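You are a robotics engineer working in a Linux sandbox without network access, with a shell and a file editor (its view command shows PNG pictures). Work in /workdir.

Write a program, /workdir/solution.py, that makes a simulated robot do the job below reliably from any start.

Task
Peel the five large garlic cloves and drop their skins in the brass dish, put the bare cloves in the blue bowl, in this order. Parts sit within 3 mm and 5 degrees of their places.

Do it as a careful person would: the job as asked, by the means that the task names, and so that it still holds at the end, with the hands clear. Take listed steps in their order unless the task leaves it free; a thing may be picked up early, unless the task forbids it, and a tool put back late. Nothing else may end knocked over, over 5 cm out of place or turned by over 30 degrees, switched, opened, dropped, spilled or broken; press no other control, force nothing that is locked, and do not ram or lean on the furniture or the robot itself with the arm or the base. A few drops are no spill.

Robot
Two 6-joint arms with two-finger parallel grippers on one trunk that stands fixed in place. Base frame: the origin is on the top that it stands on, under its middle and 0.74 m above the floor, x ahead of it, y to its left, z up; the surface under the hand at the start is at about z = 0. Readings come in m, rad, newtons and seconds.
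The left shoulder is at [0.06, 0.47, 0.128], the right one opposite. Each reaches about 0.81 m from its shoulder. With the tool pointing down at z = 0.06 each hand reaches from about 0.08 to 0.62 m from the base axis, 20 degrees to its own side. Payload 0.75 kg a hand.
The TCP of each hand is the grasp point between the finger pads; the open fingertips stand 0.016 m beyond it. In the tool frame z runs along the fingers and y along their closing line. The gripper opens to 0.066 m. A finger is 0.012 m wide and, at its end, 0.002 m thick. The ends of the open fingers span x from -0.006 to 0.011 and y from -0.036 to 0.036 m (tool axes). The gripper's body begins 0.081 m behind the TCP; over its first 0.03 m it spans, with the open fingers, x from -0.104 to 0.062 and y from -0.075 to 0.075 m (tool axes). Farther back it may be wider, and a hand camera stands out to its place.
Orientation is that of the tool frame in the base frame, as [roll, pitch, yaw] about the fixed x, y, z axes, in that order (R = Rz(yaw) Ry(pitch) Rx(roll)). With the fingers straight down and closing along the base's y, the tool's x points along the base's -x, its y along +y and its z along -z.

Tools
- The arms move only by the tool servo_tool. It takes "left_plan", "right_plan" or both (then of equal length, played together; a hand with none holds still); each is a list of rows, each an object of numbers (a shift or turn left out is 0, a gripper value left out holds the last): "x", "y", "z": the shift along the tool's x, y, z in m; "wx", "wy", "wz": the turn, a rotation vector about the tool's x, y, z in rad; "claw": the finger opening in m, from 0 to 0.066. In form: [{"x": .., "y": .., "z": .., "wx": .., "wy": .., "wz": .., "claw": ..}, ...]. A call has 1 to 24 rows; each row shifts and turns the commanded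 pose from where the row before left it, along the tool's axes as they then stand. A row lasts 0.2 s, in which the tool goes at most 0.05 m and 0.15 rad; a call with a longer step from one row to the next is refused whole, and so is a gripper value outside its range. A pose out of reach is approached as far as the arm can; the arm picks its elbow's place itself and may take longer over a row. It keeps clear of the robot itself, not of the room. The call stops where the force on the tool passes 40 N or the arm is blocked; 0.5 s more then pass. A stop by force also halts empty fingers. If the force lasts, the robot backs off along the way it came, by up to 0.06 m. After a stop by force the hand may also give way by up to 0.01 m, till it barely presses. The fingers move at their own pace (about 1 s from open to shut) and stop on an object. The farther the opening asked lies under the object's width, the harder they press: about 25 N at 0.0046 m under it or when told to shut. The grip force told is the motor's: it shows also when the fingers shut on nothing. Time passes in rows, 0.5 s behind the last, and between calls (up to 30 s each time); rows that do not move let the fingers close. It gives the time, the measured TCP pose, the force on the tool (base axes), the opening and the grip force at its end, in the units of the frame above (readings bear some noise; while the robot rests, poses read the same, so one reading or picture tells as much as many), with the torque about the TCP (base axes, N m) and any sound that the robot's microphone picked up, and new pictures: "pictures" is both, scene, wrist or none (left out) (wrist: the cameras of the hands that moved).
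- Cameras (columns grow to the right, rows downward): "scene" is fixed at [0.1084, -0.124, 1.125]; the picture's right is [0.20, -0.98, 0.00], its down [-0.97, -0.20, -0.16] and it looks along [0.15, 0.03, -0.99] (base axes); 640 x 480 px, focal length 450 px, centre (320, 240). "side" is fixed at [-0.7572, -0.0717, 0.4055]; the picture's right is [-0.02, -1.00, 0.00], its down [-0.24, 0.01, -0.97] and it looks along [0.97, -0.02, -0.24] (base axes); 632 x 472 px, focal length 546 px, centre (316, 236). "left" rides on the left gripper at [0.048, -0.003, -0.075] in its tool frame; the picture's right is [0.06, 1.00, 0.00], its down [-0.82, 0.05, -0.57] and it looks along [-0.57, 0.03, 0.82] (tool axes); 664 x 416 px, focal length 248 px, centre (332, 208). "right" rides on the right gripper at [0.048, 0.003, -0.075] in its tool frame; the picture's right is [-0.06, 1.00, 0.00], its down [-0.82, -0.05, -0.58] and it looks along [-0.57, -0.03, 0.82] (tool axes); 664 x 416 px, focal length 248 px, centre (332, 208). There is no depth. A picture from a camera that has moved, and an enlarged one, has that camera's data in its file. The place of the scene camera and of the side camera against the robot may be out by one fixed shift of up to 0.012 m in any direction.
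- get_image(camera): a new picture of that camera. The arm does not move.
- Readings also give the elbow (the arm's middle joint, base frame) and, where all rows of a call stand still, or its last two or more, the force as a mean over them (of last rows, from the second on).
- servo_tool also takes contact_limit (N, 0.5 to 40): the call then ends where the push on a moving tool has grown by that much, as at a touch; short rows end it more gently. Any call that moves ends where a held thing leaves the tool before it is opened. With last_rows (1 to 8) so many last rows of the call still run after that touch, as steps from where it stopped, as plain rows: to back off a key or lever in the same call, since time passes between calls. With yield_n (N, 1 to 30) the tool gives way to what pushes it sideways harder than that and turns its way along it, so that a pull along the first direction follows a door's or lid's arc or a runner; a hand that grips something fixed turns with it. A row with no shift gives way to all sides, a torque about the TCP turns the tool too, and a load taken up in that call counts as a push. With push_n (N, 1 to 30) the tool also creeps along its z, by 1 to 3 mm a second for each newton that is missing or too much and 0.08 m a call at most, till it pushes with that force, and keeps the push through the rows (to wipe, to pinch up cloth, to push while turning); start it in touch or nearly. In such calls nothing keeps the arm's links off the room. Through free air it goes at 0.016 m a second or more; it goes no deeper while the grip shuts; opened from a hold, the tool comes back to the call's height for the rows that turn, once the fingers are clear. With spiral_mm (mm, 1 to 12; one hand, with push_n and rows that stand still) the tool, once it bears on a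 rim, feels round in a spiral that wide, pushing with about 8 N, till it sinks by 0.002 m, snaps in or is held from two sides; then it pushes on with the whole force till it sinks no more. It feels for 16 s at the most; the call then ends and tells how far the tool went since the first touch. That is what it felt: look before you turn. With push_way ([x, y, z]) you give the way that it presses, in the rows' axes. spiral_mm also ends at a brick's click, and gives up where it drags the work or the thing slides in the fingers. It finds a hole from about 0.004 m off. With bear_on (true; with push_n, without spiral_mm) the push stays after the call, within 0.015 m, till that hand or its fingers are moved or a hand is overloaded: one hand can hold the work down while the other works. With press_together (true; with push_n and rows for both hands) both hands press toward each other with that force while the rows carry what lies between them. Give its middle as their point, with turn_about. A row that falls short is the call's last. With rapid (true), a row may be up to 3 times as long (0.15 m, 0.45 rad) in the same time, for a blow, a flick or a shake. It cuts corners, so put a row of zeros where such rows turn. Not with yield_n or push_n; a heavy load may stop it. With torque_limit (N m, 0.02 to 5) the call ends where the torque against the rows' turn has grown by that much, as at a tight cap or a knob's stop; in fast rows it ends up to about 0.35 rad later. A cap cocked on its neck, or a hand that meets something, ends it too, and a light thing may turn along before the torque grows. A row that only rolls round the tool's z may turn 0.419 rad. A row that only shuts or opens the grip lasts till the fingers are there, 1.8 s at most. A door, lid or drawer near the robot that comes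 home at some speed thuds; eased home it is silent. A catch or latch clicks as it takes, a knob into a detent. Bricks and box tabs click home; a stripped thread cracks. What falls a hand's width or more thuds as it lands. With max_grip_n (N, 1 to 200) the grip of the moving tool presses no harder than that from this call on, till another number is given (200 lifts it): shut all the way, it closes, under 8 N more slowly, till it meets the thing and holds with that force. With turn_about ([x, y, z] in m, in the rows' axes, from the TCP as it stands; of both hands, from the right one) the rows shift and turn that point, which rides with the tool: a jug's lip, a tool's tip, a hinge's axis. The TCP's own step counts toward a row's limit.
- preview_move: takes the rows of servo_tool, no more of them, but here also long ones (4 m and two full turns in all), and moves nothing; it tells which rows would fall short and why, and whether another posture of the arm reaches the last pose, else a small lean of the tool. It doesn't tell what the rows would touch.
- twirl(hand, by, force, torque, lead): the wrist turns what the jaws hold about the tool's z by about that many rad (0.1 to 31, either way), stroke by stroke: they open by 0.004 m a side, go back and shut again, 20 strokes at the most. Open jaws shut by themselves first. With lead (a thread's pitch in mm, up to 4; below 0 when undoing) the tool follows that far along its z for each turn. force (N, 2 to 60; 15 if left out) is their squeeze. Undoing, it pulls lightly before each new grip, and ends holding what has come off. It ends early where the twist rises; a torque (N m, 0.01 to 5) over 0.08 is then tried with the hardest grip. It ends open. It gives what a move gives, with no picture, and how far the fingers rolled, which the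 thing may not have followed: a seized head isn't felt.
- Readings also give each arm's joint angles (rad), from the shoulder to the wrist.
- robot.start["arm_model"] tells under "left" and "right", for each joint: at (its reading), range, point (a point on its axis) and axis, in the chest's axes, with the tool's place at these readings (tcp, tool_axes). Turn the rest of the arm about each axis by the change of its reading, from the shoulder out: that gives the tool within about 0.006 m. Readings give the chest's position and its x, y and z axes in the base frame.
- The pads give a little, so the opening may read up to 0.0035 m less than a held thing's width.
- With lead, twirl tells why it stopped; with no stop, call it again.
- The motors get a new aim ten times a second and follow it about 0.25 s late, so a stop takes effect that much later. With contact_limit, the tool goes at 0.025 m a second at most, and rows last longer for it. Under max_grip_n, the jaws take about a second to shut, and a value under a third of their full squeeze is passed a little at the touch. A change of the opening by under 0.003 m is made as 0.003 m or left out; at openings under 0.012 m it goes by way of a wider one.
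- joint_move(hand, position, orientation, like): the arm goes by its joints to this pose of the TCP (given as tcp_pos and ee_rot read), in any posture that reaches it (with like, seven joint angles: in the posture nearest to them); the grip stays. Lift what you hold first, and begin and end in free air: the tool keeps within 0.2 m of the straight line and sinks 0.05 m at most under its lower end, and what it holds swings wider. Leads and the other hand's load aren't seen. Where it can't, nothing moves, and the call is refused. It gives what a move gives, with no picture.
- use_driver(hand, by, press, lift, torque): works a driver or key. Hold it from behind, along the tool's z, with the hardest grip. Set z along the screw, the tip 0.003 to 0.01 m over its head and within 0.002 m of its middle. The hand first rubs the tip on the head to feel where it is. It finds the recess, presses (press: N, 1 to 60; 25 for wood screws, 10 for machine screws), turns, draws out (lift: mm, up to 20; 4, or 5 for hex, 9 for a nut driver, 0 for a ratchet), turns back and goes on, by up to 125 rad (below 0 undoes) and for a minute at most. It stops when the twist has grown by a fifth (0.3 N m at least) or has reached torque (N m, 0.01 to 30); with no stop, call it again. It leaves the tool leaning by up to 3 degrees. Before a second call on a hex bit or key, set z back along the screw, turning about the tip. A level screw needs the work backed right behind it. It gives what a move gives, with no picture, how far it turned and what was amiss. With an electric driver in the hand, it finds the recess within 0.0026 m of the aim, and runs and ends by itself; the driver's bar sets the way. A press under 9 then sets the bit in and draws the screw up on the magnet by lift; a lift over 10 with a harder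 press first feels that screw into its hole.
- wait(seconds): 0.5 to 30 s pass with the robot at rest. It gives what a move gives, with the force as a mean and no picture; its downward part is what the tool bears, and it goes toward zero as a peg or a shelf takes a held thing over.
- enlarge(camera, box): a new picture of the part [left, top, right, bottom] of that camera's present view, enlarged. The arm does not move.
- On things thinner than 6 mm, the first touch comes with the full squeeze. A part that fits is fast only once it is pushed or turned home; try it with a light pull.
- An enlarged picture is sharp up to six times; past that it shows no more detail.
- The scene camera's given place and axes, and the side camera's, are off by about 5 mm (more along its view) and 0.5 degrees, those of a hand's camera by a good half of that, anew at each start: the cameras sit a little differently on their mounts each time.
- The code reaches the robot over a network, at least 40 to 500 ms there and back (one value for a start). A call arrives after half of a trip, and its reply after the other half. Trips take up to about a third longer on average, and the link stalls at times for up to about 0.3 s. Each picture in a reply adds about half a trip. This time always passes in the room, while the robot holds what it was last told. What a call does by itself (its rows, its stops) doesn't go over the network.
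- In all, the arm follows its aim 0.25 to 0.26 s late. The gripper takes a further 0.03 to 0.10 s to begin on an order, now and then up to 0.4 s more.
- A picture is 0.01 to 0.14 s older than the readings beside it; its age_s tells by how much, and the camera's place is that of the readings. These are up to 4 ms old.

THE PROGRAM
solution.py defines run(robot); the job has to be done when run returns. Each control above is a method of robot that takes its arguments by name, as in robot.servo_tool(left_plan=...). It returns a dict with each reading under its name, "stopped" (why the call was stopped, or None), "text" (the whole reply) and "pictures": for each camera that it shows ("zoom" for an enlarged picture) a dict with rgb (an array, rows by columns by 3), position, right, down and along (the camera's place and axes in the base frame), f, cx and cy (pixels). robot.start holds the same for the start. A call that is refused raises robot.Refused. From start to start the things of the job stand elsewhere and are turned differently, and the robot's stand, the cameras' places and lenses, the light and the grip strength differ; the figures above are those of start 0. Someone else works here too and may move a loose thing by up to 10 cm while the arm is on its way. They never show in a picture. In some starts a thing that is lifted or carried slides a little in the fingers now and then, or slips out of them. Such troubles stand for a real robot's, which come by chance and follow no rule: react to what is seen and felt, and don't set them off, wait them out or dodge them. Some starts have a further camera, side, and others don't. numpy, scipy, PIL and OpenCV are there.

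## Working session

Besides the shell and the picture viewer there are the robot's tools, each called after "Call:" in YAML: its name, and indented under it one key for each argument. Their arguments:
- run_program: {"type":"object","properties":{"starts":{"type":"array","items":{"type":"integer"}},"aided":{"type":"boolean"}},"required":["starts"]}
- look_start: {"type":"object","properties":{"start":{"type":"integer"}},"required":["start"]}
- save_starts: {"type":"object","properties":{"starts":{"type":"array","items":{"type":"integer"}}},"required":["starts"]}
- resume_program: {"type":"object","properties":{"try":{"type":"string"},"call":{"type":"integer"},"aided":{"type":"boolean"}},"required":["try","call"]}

Start 0 reads:
time: 0.0
left_tcp_pos: [0.3289, 0.4006, 0.3081]
left_ee_rot: [3.138, -0.01, -3.14]
left_force: [-0.1, 0.1, 0.8]
left_wrist_torque: [-0.02, -0.03, -0.01]
left_finger_gap: 0.066
left_grip_force: 0.0
left_joint angles: [0.253, -0.23, 0.0, 1.552, 0.0, 1.833, 0.253]
left_elbow: [0.0499, 0.4729, 0.434]
right_tcp_pos: [0.3954, -0.4703, 0.2032]
right_ee_rot: [-3.14, -0.014, -3.138]
right_force: [0.1, 0.1, 0.6]
right_wrist_torque: [0.0, 0.02, 0.0]
right_finger_gap: 0.066
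right_grip_force: 0.1
right_joint angles: [0.002, -0.066, 0.0, 1.731, -0.002, 1.491, -0.003]
right_elbow: [0.0999, -0.4698, 0.4311]
chest position: [0.0, -0.0001, 0.1279]
chest axes: [[1.0, 0.0, 0.0], [0.0, 1.0, 0.0], [0.0, 0.0, 1.0]]
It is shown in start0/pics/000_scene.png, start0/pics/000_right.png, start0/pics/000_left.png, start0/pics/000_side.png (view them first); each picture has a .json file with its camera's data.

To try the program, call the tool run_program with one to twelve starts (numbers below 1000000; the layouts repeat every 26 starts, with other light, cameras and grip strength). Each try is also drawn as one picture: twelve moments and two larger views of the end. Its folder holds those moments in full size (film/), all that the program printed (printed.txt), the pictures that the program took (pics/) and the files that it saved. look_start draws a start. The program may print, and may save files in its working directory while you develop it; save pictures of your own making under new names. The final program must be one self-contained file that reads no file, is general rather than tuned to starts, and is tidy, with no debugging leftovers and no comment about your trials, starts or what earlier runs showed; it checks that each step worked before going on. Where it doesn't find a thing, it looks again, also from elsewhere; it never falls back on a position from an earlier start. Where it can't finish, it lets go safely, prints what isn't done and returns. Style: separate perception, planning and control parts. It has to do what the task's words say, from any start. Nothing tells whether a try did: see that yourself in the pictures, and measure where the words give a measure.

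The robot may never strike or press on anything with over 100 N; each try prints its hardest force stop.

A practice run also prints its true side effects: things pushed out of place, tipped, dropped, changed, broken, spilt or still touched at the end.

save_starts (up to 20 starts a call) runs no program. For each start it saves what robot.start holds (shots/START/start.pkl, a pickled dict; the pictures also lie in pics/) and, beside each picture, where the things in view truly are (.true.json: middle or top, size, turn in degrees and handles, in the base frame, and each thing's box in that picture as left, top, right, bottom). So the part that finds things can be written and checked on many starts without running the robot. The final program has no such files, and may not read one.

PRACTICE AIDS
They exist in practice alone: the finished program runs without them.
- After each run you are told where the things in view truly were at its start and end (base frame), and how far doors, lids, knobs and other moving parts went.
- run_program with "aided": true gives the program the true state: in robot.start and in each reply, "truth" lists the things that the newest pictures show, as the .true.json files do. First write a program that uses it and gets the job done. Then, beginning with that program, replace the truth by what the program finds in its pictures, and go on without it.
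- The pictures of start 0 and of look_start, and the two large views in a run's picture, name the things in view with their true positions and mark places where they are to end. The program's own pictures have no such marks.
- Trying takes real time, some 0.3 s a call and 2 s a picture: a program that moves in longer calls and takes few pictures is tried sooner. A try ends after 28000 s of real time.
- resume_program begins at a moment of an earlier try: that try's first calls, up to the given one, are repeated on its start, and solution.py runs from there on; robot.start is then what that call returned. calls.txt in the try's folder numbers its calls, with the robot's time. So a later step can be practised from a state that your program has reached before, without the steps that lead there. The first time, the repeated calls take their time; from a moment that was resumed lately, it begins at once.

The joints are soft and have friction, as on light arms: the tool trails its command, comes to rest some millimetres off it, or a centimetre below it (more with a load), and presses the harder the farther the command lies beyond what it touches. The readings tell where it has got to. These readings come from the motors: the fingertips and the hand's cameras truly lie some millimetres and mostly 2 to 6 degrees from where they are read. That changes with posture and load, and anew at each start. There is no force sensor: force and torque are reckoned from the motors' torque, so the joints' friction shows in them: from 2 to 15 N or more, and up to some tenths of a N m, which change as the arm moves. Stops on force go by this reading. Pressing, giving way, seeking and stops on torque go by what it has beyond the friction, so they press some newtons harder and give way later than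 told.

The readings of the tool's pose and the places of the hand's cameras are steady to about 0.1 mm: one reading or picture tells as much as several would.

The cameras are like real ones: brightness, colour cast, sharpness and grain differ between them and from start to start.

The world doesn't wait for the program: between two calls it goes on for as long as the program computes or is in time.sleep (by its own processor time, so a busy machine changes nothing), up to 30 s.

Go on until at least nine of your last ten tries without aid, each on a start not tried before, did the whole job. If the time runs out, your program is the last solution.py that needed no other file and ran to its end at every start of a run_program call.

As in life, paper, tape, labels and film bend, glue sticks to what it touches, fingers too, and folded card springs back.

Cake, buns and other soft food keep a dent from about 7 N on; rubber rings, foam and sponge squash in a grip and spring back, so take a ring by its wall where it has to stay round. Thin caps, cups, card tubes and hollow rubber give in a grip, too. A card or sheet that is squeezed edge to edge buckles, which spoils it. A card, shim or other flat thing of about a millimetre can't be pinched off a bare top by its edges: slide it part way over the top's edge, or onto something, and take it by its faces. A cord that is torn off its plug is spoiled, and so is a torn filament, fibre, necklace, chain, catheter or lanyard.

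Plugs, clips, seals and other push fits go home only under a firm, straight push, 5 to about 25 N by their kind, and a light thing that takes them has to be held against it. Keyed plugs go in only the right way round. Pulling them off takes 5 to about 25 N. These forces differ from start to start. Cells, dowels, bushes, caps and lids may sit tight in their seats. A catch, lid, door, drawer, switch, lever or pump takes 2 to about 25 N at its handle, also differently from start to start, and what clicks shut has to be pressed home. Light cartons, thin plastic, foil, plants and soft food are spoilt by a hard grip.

```bash
cd /workdir; ls -laR . | head -60; cat start0/pics/*.json; nproc; free -g; python3 -V
```

```text
.:
total 16
drwxr-xr-x  4 agent agent 4096 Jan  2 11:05 .
drwxr-xr-x 22 root  root  4096 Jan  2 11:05 ..
drwxr-xr-x  2 agent agent 4096 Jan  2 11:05 pics
drwxr-xr-x  3 agent agent 4096 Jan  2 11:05 start0

./pics:
total 8
drwxr-xr-x 2 agent agent 4096 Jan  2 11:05 .
drwxr-xr-x 4 agent agent 4096 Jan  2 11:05 ..

./start0:
total 12
drwxr-xr-x 3 agent agent 4096 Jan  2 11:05 .
drwxr-xr-x 4 agent agent 4096 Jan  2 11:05 ..
drwxr-xr-x 2 agent agent 4096 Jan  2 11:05 pics

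./start0/pics:
total 1780
drwxr-xr-x 2 agent agent   4096 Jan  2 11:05 .
drwxr-xr-x 3 agent agent   4096 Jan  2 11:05 ..
-rw-r--r-- 1 agent agent    196 Jan  1  1970 000_left.json
-rw-r--r-- 1 agent agent 411619 Jan  1  1970 000_left.png
-rw-r--r-- 1 agent agent    201 Jan  1  1970 000_right.json
-rw-r--r-- 1 agent agent 456334 Jan  1  1970 000_right.png
-rw-r--r-- 1 agent agent    197 Jan  1  1970 000_scene.json
-rw-r--r-- 1 agent agent 517822 Jan  1  1970 000_scene.png
-rw-r--r-- 1 agent agent    199 Jan  1  1970 000_side.json
-rw-r--r-- 1 agent agent 404697 Jan  1  1970 000_side.png
{"position": [0.2825, 0.3977, 0.3839], "right": [-0.0588, 0.9982, 0.0045], "down": [0.823, 0.0458, 0.5662], "along": [0.565, 0.0369, -0.8243], "f": 248.2, "cx": 332.0, "cy": 208.0, "age_s": 0.041}{"position": [0.3482, -0.4666, 0.2799], "right": [0.0582, 0.9983, -0.0024], "down": [0.8246, -0.0467, 0.5638], "along": [0.5627, -0.0349, -0.8259], "f": 248.2, "cx": 332.0, "cy": 208.0, "age_s": 0.022}{"position": [0.1084, -0.124, 1.125], "right": [0.2011, -0.9796, 0.0], "down": [-0.9674, -0.1986, -0.1574], "along": [0.1542, 0.0317, -0.9875], "f": 450.4, "cx": 320.0, "cy": 240.0, "age_s": 0.046}{"position": [-0.7572, -0.0717, 0.4055], "right": [-0.0248, -0.9997, 0.0], "down": [-0.239, 0.0059, -0.971], "along": [0.9707, -0.0241, -0.2391], "f": 546.4, "cx": 316.0, "cy": 236.0, "age_s": 0.021}2
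               total        used        free      shared  buff/cache   available
Mem:               3           0           3           0           0           3
Swap:              0           0           0
Python 3.13.15
```

View /workdir/start0/pics/000_scene.png

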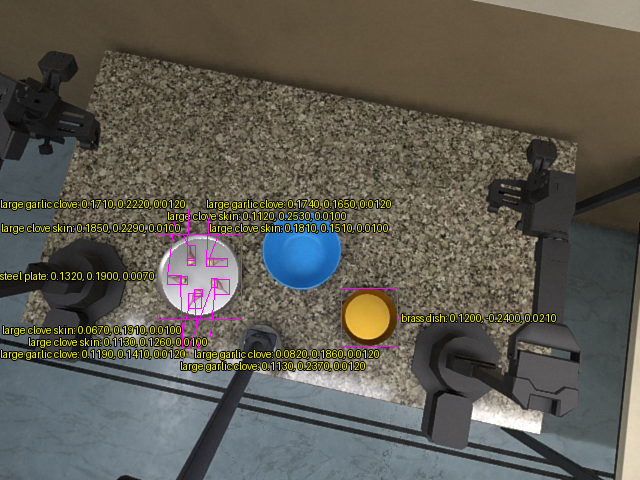

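View /workdir/start0/pics/000_right.png

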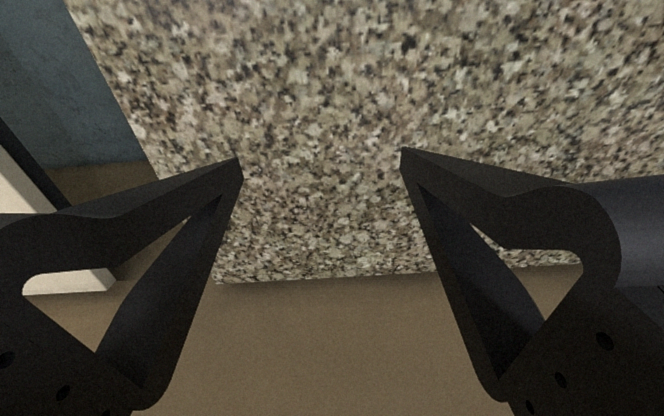

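View /workdir/start0/pics/000_left.png

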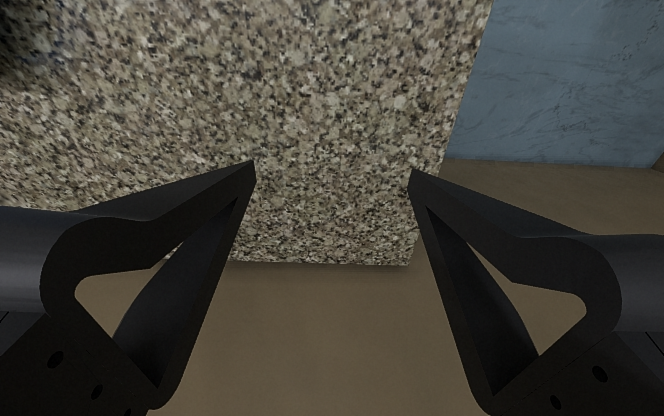

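View /workdir/start0/pics/000_side.png

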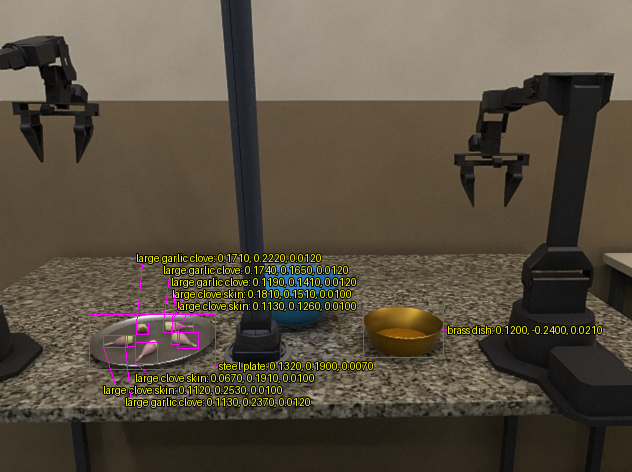

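Call:
save_starts:
  starts: [0,1,2,3,4,5,6,7,8,9,10,11,12,13,14,15,16,17,18,19]

```text
shots/0: start.pkl, pics/000_scene.true.json, pics/000_right.true.json, pics/000_left.true.json, pics/000_side.true.json
shots/1: start.pkl, pics/000_scene.true.json, pics/000_right.true.json, pics/000_left.true.json, pics/000_side.true.json
shots/2: start.pkl, pics/000_scene.true.json, pics/000_right.true.json, pics/000_left.true.json, pics/000_side.true.json
shots/3: start.pkl, pics/000_scene.true.json, pics/000_right.true.json, pics/000_left.true.json, pics/000_side.true.json
shots/4: start.pkl, pics/000_scene.true.json, pics/000_right.true.json, pics/000_left.true.json, pics/000_side.true.json
shots/5: start.pkl, pics/000_scene.true.json, pics/000_right.true.json, pics/000_left.true.json, pics/000_side.true.json
shots/6: start.pkl, pics/000_scene.true.json, pics/000_right.true.json, pics/000_left.true.json, pics/000_side.true.json
shots/7: start.pkl, pics/000_scene.true.json, pics/000_right.true.json, pics/000_left.true.json, pics/000_side.true.json
shots/8: start.pkl, pics/000_scene.true.json, pics/000_right.true.json, pics/000_left.true.json, pics/000_side.true.json
shots/9: start.pkl, pics/000_scene.true.json, pics/000_right.true.json, pics/000_left.true.json, pics/000_side.true.json
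shots/10: start.pkl, pics/000_scene.true.json, pics/000_right.true.json, pics/000_left.true.json, pics/000_side.true.json
shots/11: start.pkl, pics/000_scene.true.json, pics/000_right.true.json, pics/000_left.true.json, pics/000_side.true.json
shots/12: start.pkl, pics/000_scene.true.json, pics/000_right.true.json, pics/000_left.true.json, pics/000_side.true.json
shots/13: start.pkl, pics/000_scene.true.json, pics/000_right.true.json, pics/000_left.true.json, pics/000_side.true.json
shots/14: start.pkl, pics/000_scene.true.json, pics/000_right.true.json, pics/000_left.true.json, pics/000_side.true.json
shots/15: start.pkl, pics/000_scene.true.json, pics/000_right.true.json, pics/000_left.true.json, pics/000_side.true.json
shots/16: start.pkl, pics/000_scene.true.json, pics/000_right.true.json, pics/000_left.true.json, pics/000_side.true.json
shots/17: start.pkl, pics/000_scene.true.json, pics/000_right.true.json, pics/000_left.true.json, pics/000_side.true.json
shots/18: start.pkl, pics/000_scene.true.json, pics/000_right.true.json, pics/000_left.true.json, pics/000_side.true.json
shots/19: start.pkl, pics/000_scene.true.json, pics/000_right.true.json, pics/000_left.true.json, pics/000_side.true.json
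```

```bash
cd /workdir; ls shots/0 shots/0/pics; cat shots/0/pics/000_scene.true.json; echo; python3 -c "
import pickle
s=pickle.load(open('shots/0/start.pkl','rb'))
for k,v in s.items():
    if k=='pictures':
        for c,p in v.items(): print(c,{a:(b.shape if a=='rgb' else b) for a,b in p.items()})
    else: print(k,':',v)
"
```

```text
shots/0:
pics
start.pkl

shots/0/pics:
000_left.json
000_left.png
000_left.true.json
000_right.json
000_right.png
000_right.true.json
000_scene.json
000_scene.png
000_scene.true.json
000_side.json
000_side.png
000_side.true.json
{"time_s": 0.0, "things": [{"name": "large clove skin", "centre": [0.067, 0.191, 0.01], "size": [0.022, 0.019, 0.038], "yaw": -113.0, "tilt": 98, "foot_top_z": [-0.006, 0.027], "box": [188, 293, 201, 308]}, {"name": "large clove skin", "centre": [0.113, 0.126, 0.01], "size": [0.022, 0.019, 0.038], "yaw": -28.0, "tilt": 98, "foot_top_z": [-0.006, 0.027], "box": [214, 279, 229, 294]}, {"name": "large clove skin", "centre": [0.181, 0.151, 0.01], "size": [0.022, 0.019, 0.038], "yaw": 24.0, "tilt": 98, "foot_top_z": [-0.006, 0.027], "box": [209, 258, 227, 266]}, {"name": "large clove skin", "centre": [0.185, 0.229, 0.01], "size": [0.022, 0.019, 0.038], "yaw": 111.0, "tilt": 98, "foot_top_z": [-0.006, 0.027], "box": [187, 245, 195, 260]}, {"name": "large clove skin", "centre": [0.112, 0.253, 0.01], "size": [0.022, 0.019, 0.038], "yaw": 179.0, "tilt": 98, "foot_top_z": [-0.006, 0.027], "box": [167, 275, 181, 284]}, {"name": "large garlic clove", "centre": [0.082, 0.186, 0.012], "size": [0.02, 0.018, 0.036], "yaw": -113.0, "tilt": 99, "foot_top_z": [-0.003, 0.028], "box": [194, 289, 202, 296]}, {"name": "large garlic clove", "centre": [0.119, 0.141, 0.012], "size": [0.02, 0.018, 0.036], "yaw": -28.0, "tilt": 99, "foot_top_z":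 [-0.003, 0.028], "box": [211, 278, 217, 287]}, {"name": "large garlic clove", "centre": [0.174, 0.165, 0.012], "size": [0.02, 0.018, 0.036], "yaw": 24.0, "tilt": 99, "foot_top_z": [-0.003, 0.028], "box": [206, 258, 213, 266]}, {"name": "large garlic clove", "centre": [0.171, 0.222, 0.012], "size": [0.02, 0.018, 0.036], "yaw": 111.0, "tilt": 99, "foot_top_z": [-0.003, 0.028], "box": [187, 258, 195, 265]}, {"name": "large garlic clove", "centre": [0.113, 0.237, 0.012], "size": [0.02, 0.018, 0.036], "yaw": 179.0, "tilt": 99, "foot_top_z": [-0.003, 0.028], "box": [180, 276, 187, 284]}, {"name": "brass dish", "centre": [0.12, -0.24, 0.021], "size": [0.136, 0.133, 0.041], "yaw": -90.0, "tilt": 0, "foot_top_z": [0.0, 0.041], "box": [341, 288, 397, 346]}, {"name": "steel plate", "centre": [0.132, 0.19, 0.007], "size": [0.21, 0.207, 0.014], "yaw": -96.0, "tilt": 0, "foot_top_z": [0.0, 0.014], "box": [157, 234, 241, 319]}]}
stopped : None
text : time: 0.0
left_tcp_pos: [0.3289, 0.4006, 0.3081]
left_ee_rot: [3.138, -0.01, -3.14]
left_force: [-0.1, 0.1, 0.8]
left_wrist_torque: [-0.02, -0.03, -0.01]
left_finger_gap: 0.066
left_grip_force: 0.0
left_joint angles: [0.253, -0.23, 0.0, 1.552, 0.0, 1.833, 0.253]
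left_elbow: [0.0499, 0.4729, 0.434]
right_tcp_pos: [0.3954, -0.4703, 0.2032]
right_ee_rot: [-3.14, -0.014, -3.138]
right_force: [0.1, 0.1, 0.6]
right_wrist_torque: [0.0, 0.02, 0.0]
right_finger_gap: 0.066
right_grip_force: 0.1
right_joint angles: [0.002, -0.066, 0.0, 1.731, -0.002, 1.491, -0.003]
right_elbow: [0.0999, -0.4698, 0.4311]
chest position: [0.0, -0.0001, 0.1279]
chest axes: [[1.0, 0.0, 0.0], [0.0, 1.0, 0.0], [0.0, 0.0, 1.0]]
time : 0.0
left_tcp_pos : [0.3289, 0.4006, 0.3081]
left_ee_rot : [3.138, -0.01, -3.14]
left_force : [-0.1, 0.1, 0.8]
left_wrist_torque : [-0.02, -0.03, -0.01]
left_finger_gap : 0.066
left_grip_force : 0.0
left_joint angles : [0.253, -0.23, 0.0, 1.552, 0.0, 1.833, 0.253]
left_elbow : [0.0499, 0.4729, 0.434]
right_tcp_pos : [0.3954, -0.4703, 0.2032]
right_ee_rot : [-3.14, -0.014, -3.138]
right_force : [0.1, 0.1, 0.6]
right_wrist_torque : [0.0, 0.02, 0.0]
right_finger_gap : 0.066
right_grip_force : 0.1
right_joint angles : [0.002, -0.066, 0.0, 1.731, -0.002, 1.491, -0.003]
right_elbow : [0.0999, -0.4698, 0.4311]
chest position : [0.0, -0.0001, 0.1279]
chest axes : [[1.0, 0.0, 0.0], [0.0, 1.0, 0.0], [0.0, 0.0, 1.0]]
scene {'position': array([ 0.1084, -0.124 ,  1.125 ]), 'right': array([ 0.2011, -0.9796,  0.    ]), 'down': array([-0.9674, -0.1986, -0.1574]), 'along': array([ 0.1542,  0.0317, -0.9875]), 'f': 450.4, 'cx': 320.0, 'cy': 240.0, 'age_s': 0.046, 'rgb': (480, 640, 3)}
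right {'position': array([ 0.3482, -0.4666,  0.2799]), 'right': array([ 0.0582,  0.9983, -0.0024]), 'down': array([ 0.8246, -0.0467,  0.5638]), 'along': array([ 0.5627, -0.0349, -0.8259]), 'f': 248.2, 'cx': 332.0, 'cy': 208.0, 'age_s': 0.022, 'rgb': (416, 664, 3)}
left {'position': array([0.2825, 0.3977, 0.3839]), 'right': array([-0.0588,  0.9982,  0.0045]), 'down': array([0.823 , 0.0458, 0.5662]), 'along': array([ 0.565 ,  0.0369, -0.8243]), 'f': 248.2, 'cx': 332.0, 'cy': 208.0, 'age_s': 0.041, 'rgb': (416, 664, 3)}
side {'position': array([-0.7572, -0.0717,  0.4055]), 'right': array([-0.0248, -0.9997,  0.    ]), 'down': array([-0.239 ,  0.0059, -0.971 ]), 'along': array([ 0.9707, -0.0241, -0.2391]), 'f': 546.4, 'cx': 316.0, 'cy': 236.0, 'age_s': 0.021, 'rgb': (472, 632, 3)}
arm_model : {'left': {'at': [0.25272, -0.23073, 0.0, 1.5516, -0.00017, 1.83294, 0.25325], 'range': [[-3.05433, 3.05433], [-1.81514, 1.22173], [0.0, 0.0], [0.03491, 3.10669], [-3.05433, 3.05433], [-1.8326, 2.19911], [-3.05433, 3.05433]], 'point': [[0.06, 0.47, -0.048], [0.06, 0.47, 0.0], [0.06, 0.47, 0.0], [0.0497, 0.4727, 0.3057], [0.2373, 0.4242, 0.3552], [0.3312, 0.4, 0.3799], [0.3299, 0.4003, 0.2752]], 'axis': [[0.0, 0.0, -1.0], [0.25, 0.9683, 0.0], [0.0, 0.0, 0.0], [0.25, 0.9683, 0.0], [-0.9382, 0.2422, -0.2474], [0.2499, 0.9683, 0.0002], [0.0117, -0.0032, 0.9999]], 'slides': [False, False, False, False, False, False, False], 'tcp': [0.3289, 0.4006, 0.1802], 'tool_axes': [[-0.9999, -0.0014, 0.0109], [-0.0014, 1.0, 0.0033], [-0.0109, 0.0032, -0.9999]]}, 'right': {'at': [0.00105, -0.06632, 0.0, 1.73206, -0.00209, 1.49051, -0.00367], 'range': [[-3.05433, 3.05433], [-1.81514, 1.22173], [0.0, 0.0], [0.03491, 3.10669], [-3.05433, 3.05433], [-1.8326, 2.19911], [-3.05433, 3.05433]], 'point': [[0.06, -0.47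, -0.048], [0.06, -0.47, 0.0], [0.06, -0.47, 0.0], [0.0995, -0.47, 0.3033], [0.2986, -0.4698, 0.2844], [0.3982, -0.4696, 0.2749], [0.3966, -0.4699, 0.1702]], 'axis': [[0.0, 0.0, 1.0], [-0.001, 1.0, 0.0], [0.0, 0.0, 0.0], [-0.001, 1.0, 0.0], [0.9955, 0.001, -0.0947], [-0.0012, 1.0, -0.002], [-0.0146, -0.002, -0.9999]], 'slides': [False, False, False, False, False, False, False], 'tcp': [0.3953, -0.4701, 0.0752], 'tool_axes': [[-0.9999, -0.004, 0.0138], [-0.004, 1.0, -0.002], [-0.0138, -0.002, -0.9999]]}}
```

Call:
save_starts:
  starts: [20,21,22,23,24,25]

```text
shots/20: start.pkl, pics/000_scene.true.json, pics/000_right.true.json, pics/000_left.true.json, pics/000_side.true.json
shots/21: start.pkl, pics/000_scene.true.json, pics/000_right.true.json, pics/000_left.true.json, pics/000_side.true.json
shots/22: start.pkl, pics/000_scene.true.json, pics/000_right.true.json, pics/000_left.true.json, pics/000_side.true.json
shots/23: start.pkl, pics/000_scene.true.json, pics/000_right.true.json, pics/000_left.true.json, pics/000_side.true.json
shots/24: start.pkl, pics/000_scene.true.json, pics/000_right.true.json, pics/000_left.true.json, pics/000_side.true.json
shots/25: start.pkl, pics/000_scene.true.json, pics/000_right.true.json, pics/000_left.true.json, pics/000_side.true.json
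```

```bash
cd /workdir; mkdir -p w; python3 -c "
import pickle,json,numpy as np
from PIL import Image
ims=[]
for i in range(26):
    s=pickle.load(open(f'shots/{i}/start.pkl','rb'))
    t=json.load(open(f'shots/{i}/pics/000_scene.true.json'))['things']
    print(i,list(s['pictures']),np.round(s['pictures']['scene']['position'],2),s['pictures']['scene']['f'],s['left_tcp_pos'],s['right_tcp_pos'],s['left_elbow'][1],s['chest position'], np.array(s['arm_model']['left']['point'][1]))
    print('    ',[(x['name'][:5],x['centre'],x['size'][0]) for x in t if 'clove' not in x['name']], len(t), set(tuple(x['size']) for x in t if 'clove' in x['name']))
    ims.append(s['pictures']['scene']['rgb'])
for k in range(3):
    W=Image.new('RGB',(640*3,480*3))
    for j,im in enumerate(ims[k*9:k*9+9]): W.paste(Image.fromarray(im),(640*(j%3),480*(j//3)))
    W.save(f'w/m{k}.png')
"
```

```text
0 ['scene', 'right', 'left', 'side'] [ 0.11 -0.12  1.12] 450.4 [0.3289, 0.4006, 0.3081] [0.3954, -0.4703, 0.2032] 0.4729 [0.0, -0.0001, 0.1279] [0.06 0.47 0.  ]
     [('brass', [0.12, -0.24, 0.021], 0.136), ('steel', [0.132, 0.19, 0.007], 0.21)] 12 {(0.02, 0.018, 0.036), (0.022, 0.019, 0.038)}
1 ['scene', 'right', 'left', 'side'] [ 0.18 -0.25  1.09] 659.4 [0.3147, 0.3377, 0.3059] [0.3955, -0.4704, 0.203] 0.471 [-0.0001, 0.0, 0.1281] [0.06 0.47 0.  ]
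     [('brass', [0.12, -0.24, 0.021], 0.136), ('steel', [0.086, 0.167, 0.007], 0.21)] 12 {(0.02, 0.018, 0.036), (0.022, 0.019, 0.038)}
2 ['scene', 'right', 'left', 'side'] [-0.07 -0.16  1.09] 650.2 [0.2725, 0.3959, 0.3613] [0.3951, -0.4687, 0.2031] 0.4842 [-0.0, -0.0001, 0.1281] [0.06 0.47 0.  ]
     [('brass', [0.12, -0.24, 0.021], 0.136), ('steel', [0.198, 0.189, 0.007], 0.21)] 12 {(0.02, 0.018, 0.036), (0.022, 0.019, 0.038)}
3 ['scene', 'right', 'left', 'side'] [ 0.05 -0.23  1.12] 489.7 [0.3007, 0.4468, 0.309] [0.3948, -0.47, 0.2027] 0.4741 [-0.0, -0.0, 0.1281] [0.06 0.47 0.  ]
     [('steel', [0.231, 0.199, 0.007], 0.21), ('brass', [0.12, -0.24, 0.021], 0.136)] 12 {(0.02, 0.018, 0.036), (0.022, 0.019, 0.038)}
4 ['scene', 'right', 'left', 'side'] [0.02 0.13 1.09] 513.9 [0.3274, 0.4061, 0.3402] [0.3954, -0.4698, 0.203] 0.4711 [-0.0, -0.0001, 0.1278] [0.06 0.47 0.  ]
     [('steel', [0.212, 0.329, 0.007], 0.21), ('peeli', [0.24, 0.1, 0.04], 0.183)] 12 {(0.02, 0.018, 0.036), (0.022, 0.019, 0.038)}
5 ['scene', 'right', 'left', 'side'] [ 0.01 -0.15  1.12] 449.4 [0.3128, 0.4064, 0.27] [0.3948, -0.4695, 0.2028] 0.4782 [0.0001, -0.0001, 0.1281] [0.06 0.47 0.  ]
     [('steel', [0.106, 0.193, 0.007], 0.21), ('brass', [0.12, -0.24, 0.021], 0.136)] 12 {(0.02, 0.018, 0.036), (0.022, 0.019, 0.038)}
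6 ['scene', 'right', 'left', 'side'] [-0.03  0.11  1.11] 470.8 [0.3538, 0.4215, 0.2796] [0.3949, -0.4704, 0.2026] 0.469 [0.0001, 0.0, 0.128] [0.06 0.47 0.  ]
     [('steel', [0.176, 0.252, 0.007], 0.21)] 11 {(0.02, 0.018, 0.036), (0.022, 0.019, 0.038)}
7 ['scene', 'right', 'left', 'side'] [ 0.1  -0.13  1.12] 460.8 [0.3433, 0.3737, 0.283] [0.3948, -0.469, 0.2026] 0.4682 [-0.0, 0.0, 0.128] [0.06 0.47 0.  ]
     [('brass', [0.12, -0.24, 0.021], 0.136), ('steel', [0.115, 0.198, 0.007], 0.21)] 12 {(0.02, 0.018, 0.036), (0.022, 0.019, 0.038)}
8 ['scene', 'right', 'left', 'side'] [-0.06 -0.18  1.06] 468.8 [0.3118, 0.3357, 0.2595] [0.3949, -0.4695, 0.2025] 0.4752 [0.0, -0.0001, 0.128] [0.06 0.47 0.  ]
     [('steel', [0.187, 0.192, 0.007], 0.21), ('brass', [0.12, -0.24, 0.021], 0.136), ('peeli', [0.24, -0.05, 0.04], 0.183)] 13 {(0.02, 0.018, 0.036), (0.022, 0.019, 0.038)}
9 ['scene', 'right', 'left', 'side'] [-0.19  0.01  1.04] 499.3 [0.2791, 0.3462, 0.2862] [0.3952, -0.4687, 0.2033] 0.4901 [0.0002, 0.0, 0.1281] [0.06 0.47 0.  ]
     [('steel', [0.111, 0.199, 0.007], 0.21), ('brass', [0.12, -0.24, 0.021], 0.136)] 12 {(0.02, 0.018, 0.036), (0.022, 0.019, 0.038)}
10 ['scene', 'right', 'left', 'side'] [-0.    0.    1.15] 501.0 [0.3113, 0.486, 0.2577] [0.3954, -0.4705, 0.203] 0.467 [0.0002, -0.0, 0.1279] [0.06 0.47 0.  ]
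     [('steel', [0.21, 0.19, 0.007], 0.21), ('brass', [0.12, -0.24, 0.021], 0.136)] 12 {(0.02, 0.018, 0.036), (0.022, 0.019, 0.038)}
11 ['scene', 'right', 'left', 'side'] [-0.1  -0.03  1.05] 515.3 [0.2828, 0.308, 0.3049] [0.3949, -0.4689, 0.203] 0.4779 [0.0001, 0.0002, 0.1279] [0.06 0.47 0.  ]
     [('steel', [0.147, 0.183, 0.007], 0.21), ('brass', [0.12, -0.24, 0.021], 0.136)] 12 {(0.02, 0.018, 0.036), (0.022, 0.019, 0.038)}
12 ['scene', 'right', 'left', 'side'] [-0.08  0.14  1.02] 523.6 [0.2754, 0.3157, 0.301] [0.395, -0.4703, 0.2028] 0.4842 [0.0, -0.0, 0.128] [0.06 0.47 0.  ]
     [('steel', [0.211, 0.206, 0.007], 0.21), ('brass', [0.12, -0.24, 0.021], 0.136)] 12 {(0.02, 0.018, 0.036), (0.022, 0.019, 0.038)}
13 ['scene', 'right', 'left', 'side'] [-0.02 -0.04  1.12] 517.2 [0.2747, 0.4182, 0.345] [0.395, -0.4706, 0.2026] 0.4821 [-0.0001, 0.0003, 0.1281] [0.06 0.47 0.  ]
     [('brass', [0.12, -0.24, 0.021], 0.136), ('steel', [0.104, 0.188, 0.007], 0.21)] 12 {(0.02, 0.018, 0.036), (0.022, 0.019, 0.038)}
14 ['scene', 'right', 'left', 'side'] [-0.01  0.05  1.13] 469.8 [0.3971, 0.4441, 0.2883] [0.3954, -0.4697, 0.2034] 0.4658 [-0.0, -0.0001, 0.128] [0.06 0.47 0.  ]
     [('brass', [0.12, -0.24, 0.021], 0.136), ('steel', [0.182, 0.197, 0.007], 0.21)] 12 {(0.02, 0.018, 0.036), (0.022, 0.019, 0.038)}
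15 ['scene', 'right', 'left', 'side'] [ 0.33 -0.17  1.07] 650.5 [0.2794, 0.312, 0.3447] [0.3949, -0.4695, 0.2029] 0.4733 [0.0, -0.0, 0.1281] [0.06 0.47 0.  ]
     [('steel', [0.152, 0.242, 0.007], 0.21), ('brass', [0.12, -0.19, 0.021], 0.136), ('peeli', [0.24, 0.0, 0.04], 0.183)] 13 {(0.02, 0.018, 0.036), (0.022, 0.019, 0.038)}
16 ['scene', 'right', 'left', 'side'] [ 0.08 -0.06  1.13] 506.6 [0.2906, 0.4245, 0.3202] [0.3949, -0.4699, 0.2028] 0.4799 [0.0001, -0.0003, 0.128] [0.06 0.47 0.  ]
     [('brass', [0.12, -0.24, 0.021], 0.136), ('steel', [0.195, 0.176, 0.007], 0.21)] 12 {(0.02, 0.018, 0.036), (0.022, 0.019, 0.038)}
17 ['scene', 'right', 'left', 'side'] [ 0.05 -0.02  1.1 ] 532.4 [0.271, 0.3604, 0.3321] [0.3952, -0.4692, 0.2032] 0.4899 [0.0001, 0.0, 0.128] [0.06 0.47 0.  ]
     [('steel', [0.202, 0.171, 0.007], 0.21), ('brass', [0.12, -0.24, 0.021], 0.136)] 12 {(0.02, 0.018, 0.036), (0.022, 0.019, 0.038)}
18 ['scene', 'right', 'left', 'side'] [-0.05  0.01  1.11] 496.6 [0.2992, 0.4252, 0.2924] [0.3956, -0.4699, 0.2031] 0.4792 [-0.0, 0.0, 0.128] [0.06 0.47 0.  ]
     [('steel', [0.187, 0.187, 0.007], 0.21), ('brass', [0.12, -0.24, 0.021], 0.136)] 12 {(0.02, 0.018, 0.036), (0.022, 0.019, 0.038)}
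19 ['scene', 'right', 'left', 'side'] [ 0.4  -0.09  1.07] 659.4 [0.2808, 0.3098, 0.3056] [0.3952, -0.4702, 0.2031] 0.4792 [-0.0, -0.0, 0.1281] [0.06 0.47 0.  ]
     [('steel', [0.07, 0.26, 0.007], 0.21), ('peeli', [0.24, 0.05, 0.04], 0.183)] 12 {(0.02, 0.018, 0.036), (0.022, 0.019, 0.038)}
20 ['scene', 'right', 'left', 'side'] [ 0.04 -0.4   1.03] 513.2 [0.253, 0.3341, 0.3538] [0.3952, -0.4695, 0.2029] 0.4909 [-0.0001, 0.0, 0.1279] [0.06 0.47 0.  ]
     [('steel', [0.155, 0.177, 0.007], 0.21), ('brass', [0.12, -0.24, 0.021], 0.136)] 12 {(0.02, 0.018, 0.036), (0.022, 0.019, 0.038)}
21 ['scene', 'right', 'left', 'side'] [0.06 0.13 1.09] 498.7 [0.3403, 0.3587, 0.3021] [0.3948, -0.4698, 0.2029] 0.4649 [0.0, 0.0, 0.1279] [0.06 0.47 0.  ]
     [('brass', [0.12, -0.24, 0.021], 0.136), ('steel', [0.092, 0.189, 0.007], 0.21)] 12 {(0.02, 0.018, 0.036), (0.022, 0.019, 0.038)}
22 ['scene', 'right', 'left', 'side'] [ 0.17 -0.09  1.14] 468.3 [0.3352, 0.4557, 0.2805] [0.3951, -0.4701, 0.2027] 0.4711 [0.0002, -0.0, 0.1279] [0.06 0.47 0.  ]
     [('steel', [0.183, 0.255, 0.007], 0.21), ('brass', [0.12, -0.19, 0.021], 0.136)] 12 {(0.02, 0.018, 0.036), (0.022, 0.019, 0.038)}
23 ['scene', 'right', 'left', 'side'] [0.4  0.26 1.05] 504.8 [0.3123, 0.4073, 0.3096] [0.3954, -0.4687, 0.2027] 0.4769 [0.0001, 0.0001, 0.1281] [0.06 0.47 0.  ]
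     [('steel', [0.187, 0.204, 0.007], 0.21), ('brass', [0.12, -0.24, 0.021], 0.136)] 12 {(0.02, 0.018, 0.036), (0.022, 0.019, 0.038)}
24 ['scene', 'right', 'left', 'side'] [0.05 0.03 1.1 ] 471.3 [0.2744, 0.3702, 0.3544] [0.3954, -0.4693, 0.2033] 0.4851 [0.0001, -0.0, 0.1282] [0.06 0.47 0.  ]
     [('steel', [0.194, 0.196, 0.007], 0.21), ('brass', [0.12, -0.24, 0.021], 0.136)] 12 {(0.02, 0.018, 0.036), (0.022, 0.019, 0.038)}
25 ['scene', 'right', 'left', 'side'] [0.31 0.06 1.07] 659.4 [0.2677, 0.3213, 0.3495] [0.3952, -0.4695, 0.2031] 0.481 [0.0, -0.0, 0.128] [0.06 0.47 0.  ]
     [('steel', [0.06, 0.237, 0.007], 0.21)] 11 {(0.02, 0.018, 0.036), (0.022, 0.019, 0.038)}
```

View /workdir/w/m0.png

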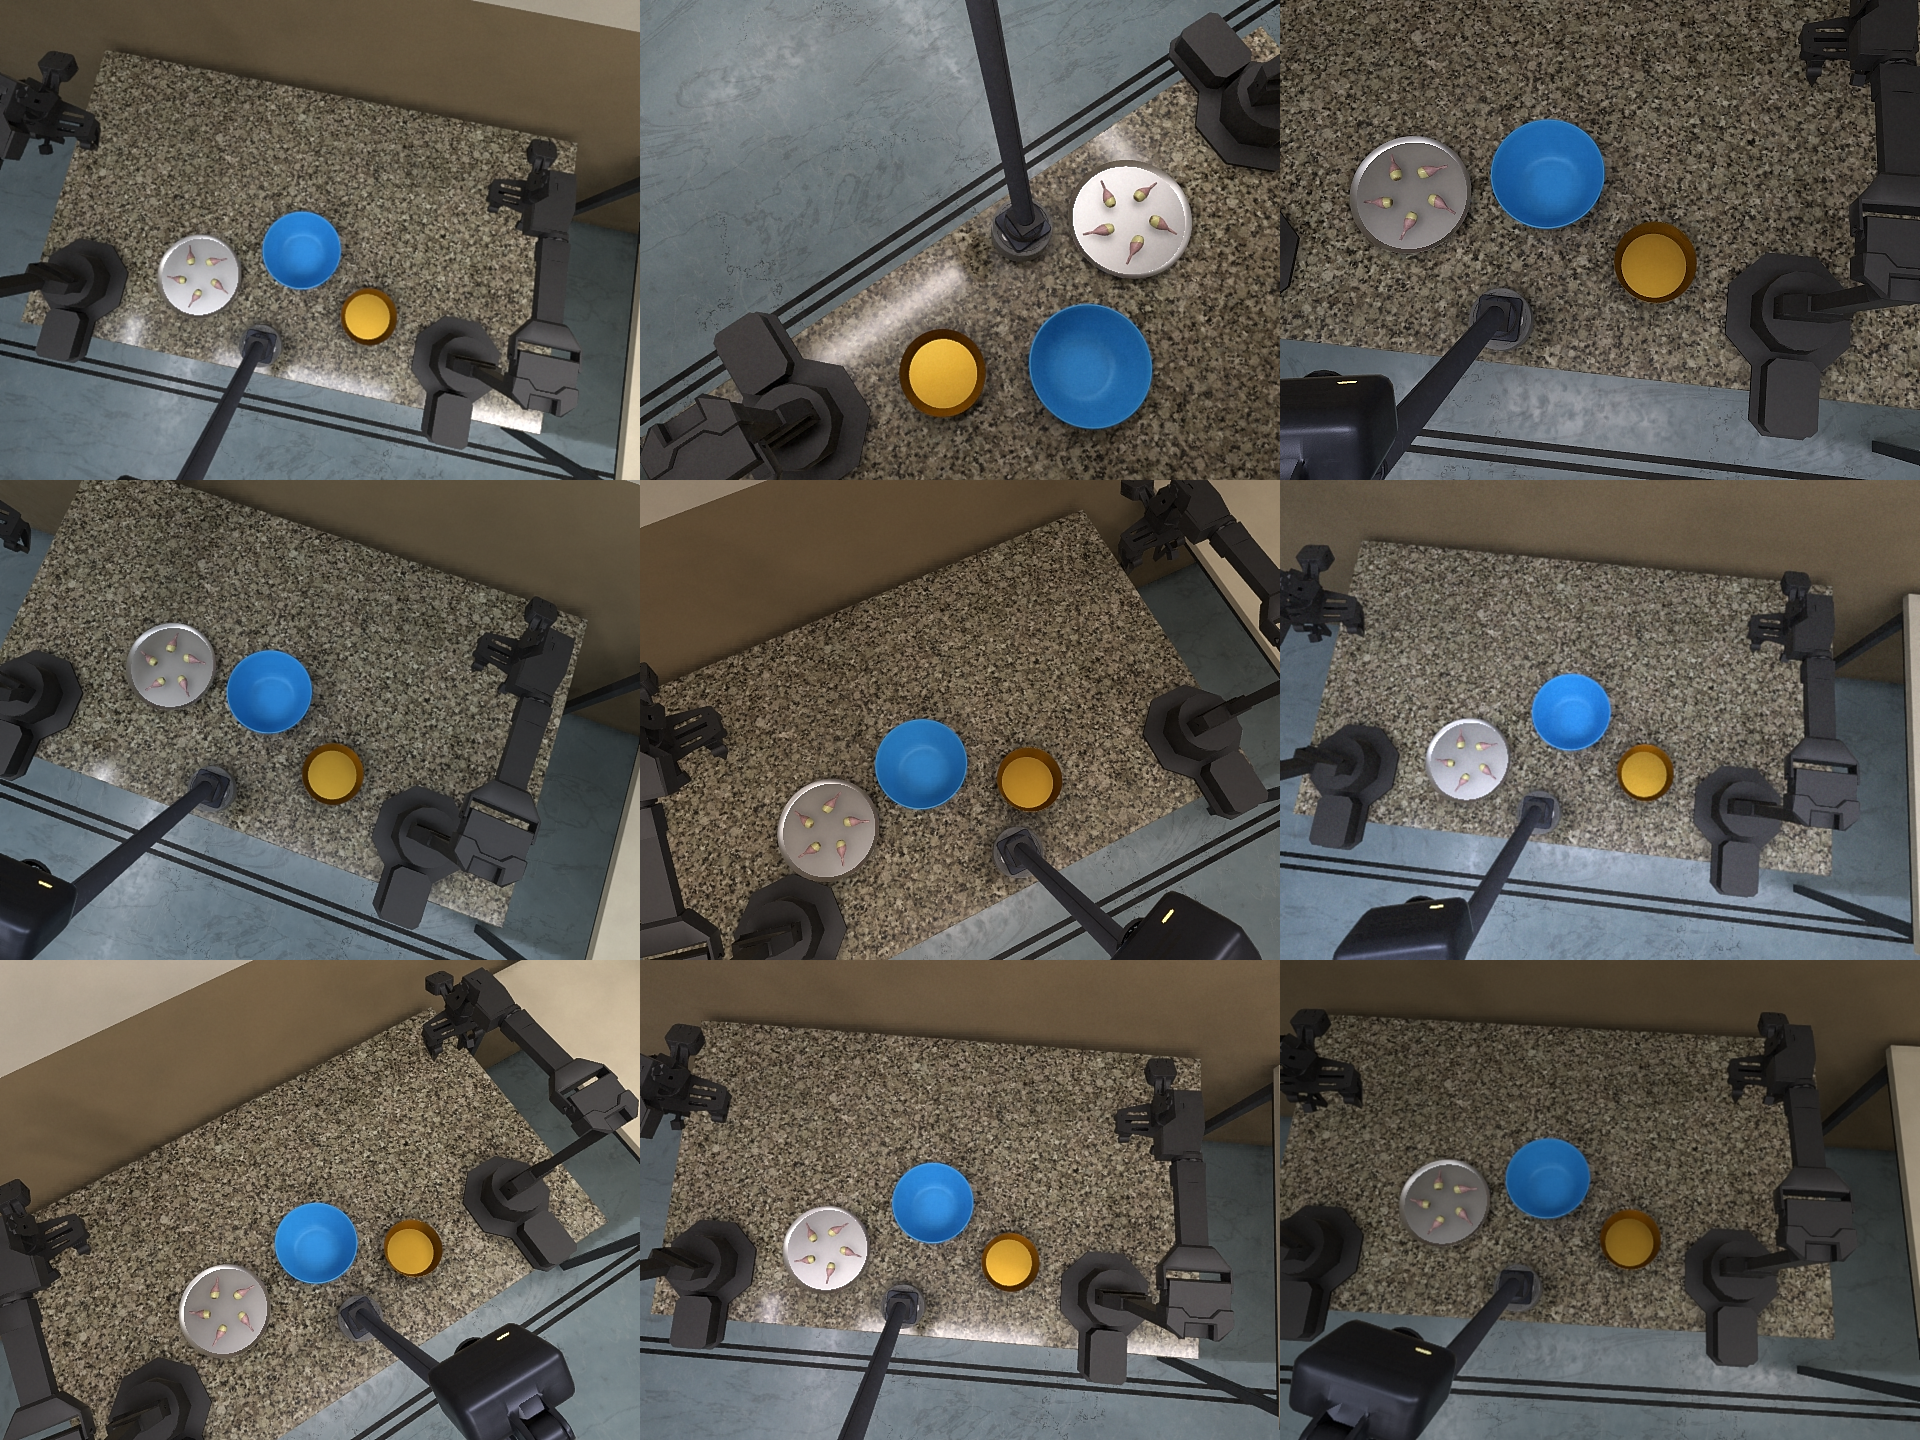

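View /workdir/w/m2.png

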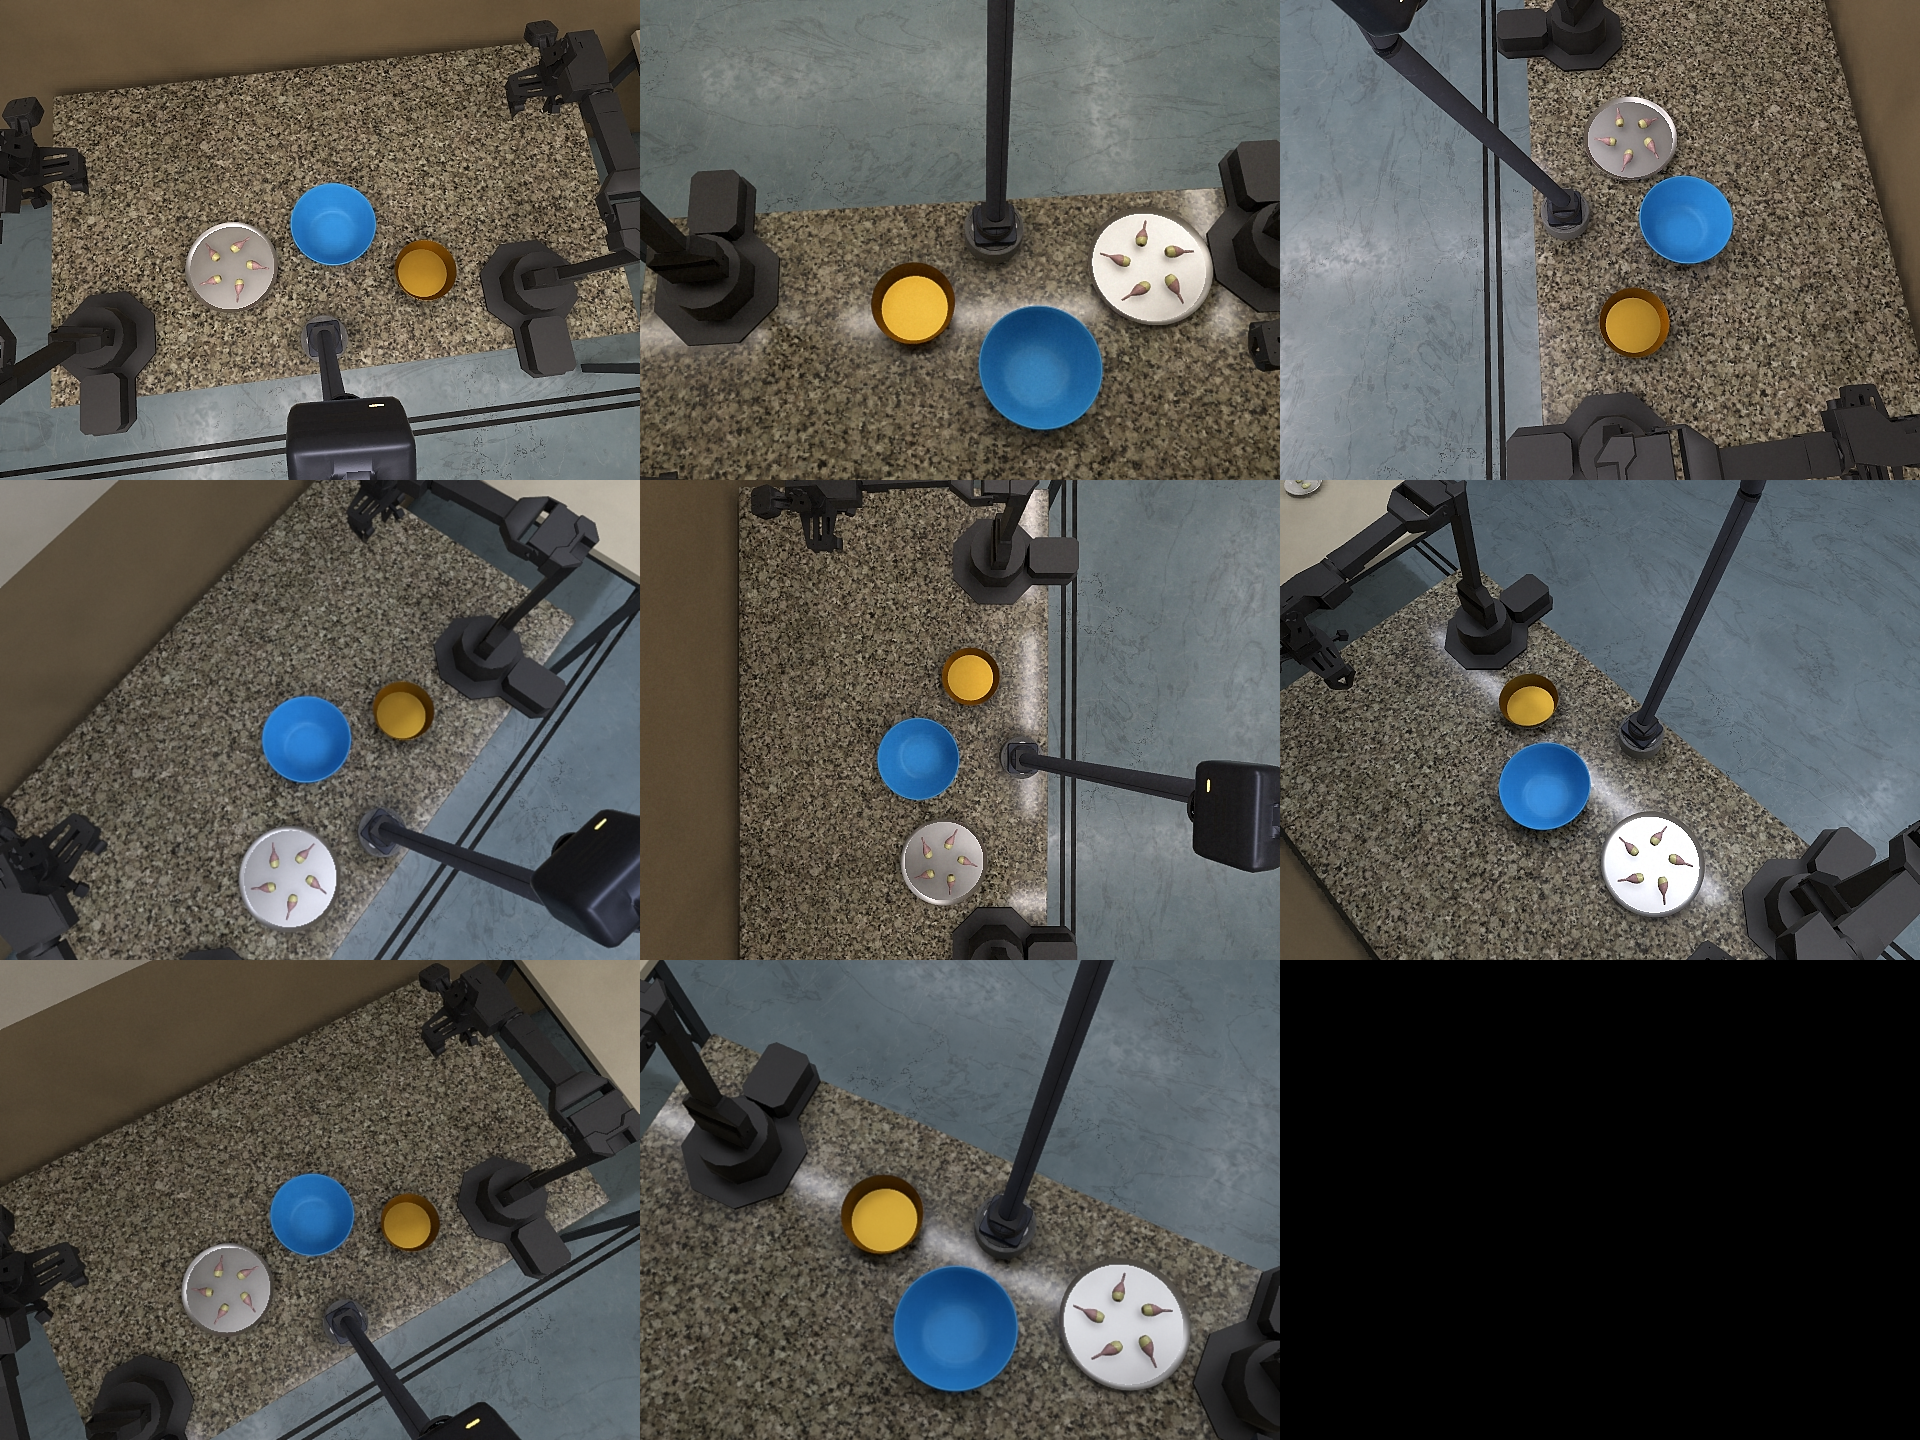

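```bash
cd /workdir; cat > solution.py <<'EOF'
import numpy as np
def proj(p, X):
    d=np.array(X)-p['position']; z=d@p['along']
    return np.array([p['cx']+p['f']*(d@p['right'])/z, p['cy']+p['f']*(d@p['down'])/z])
def run(robot):
    s=robot.start
    print(s['truth'])
    T=s['truth']
    th=T if isinstance(T,list) else T['things']
    pl=[t for t in th if 'plate' in t['name']][0]
    for cam in ('scene','side'):
        p=s['pictures'][cam]
        u=proj(p,pl['centre'])
        r=robot.enlarge(camera=cam,box=[int(u[0]-64),int(u[1]-48),int(u[0]+64),int(u[1]+48)])
        print(r['text'])
        print({k:(v if k!='rgb' else v.shape) for k,v in r['pictures']['zoom'].items()})
    print([m for m in dir(robot) if not m.startswith('_')])
    r=robot.preview_move(left_plan=[{'x':0.1,'y':-0.2,'z':0.1}])
    print(r)
EOF
```

```text
(no output)
```

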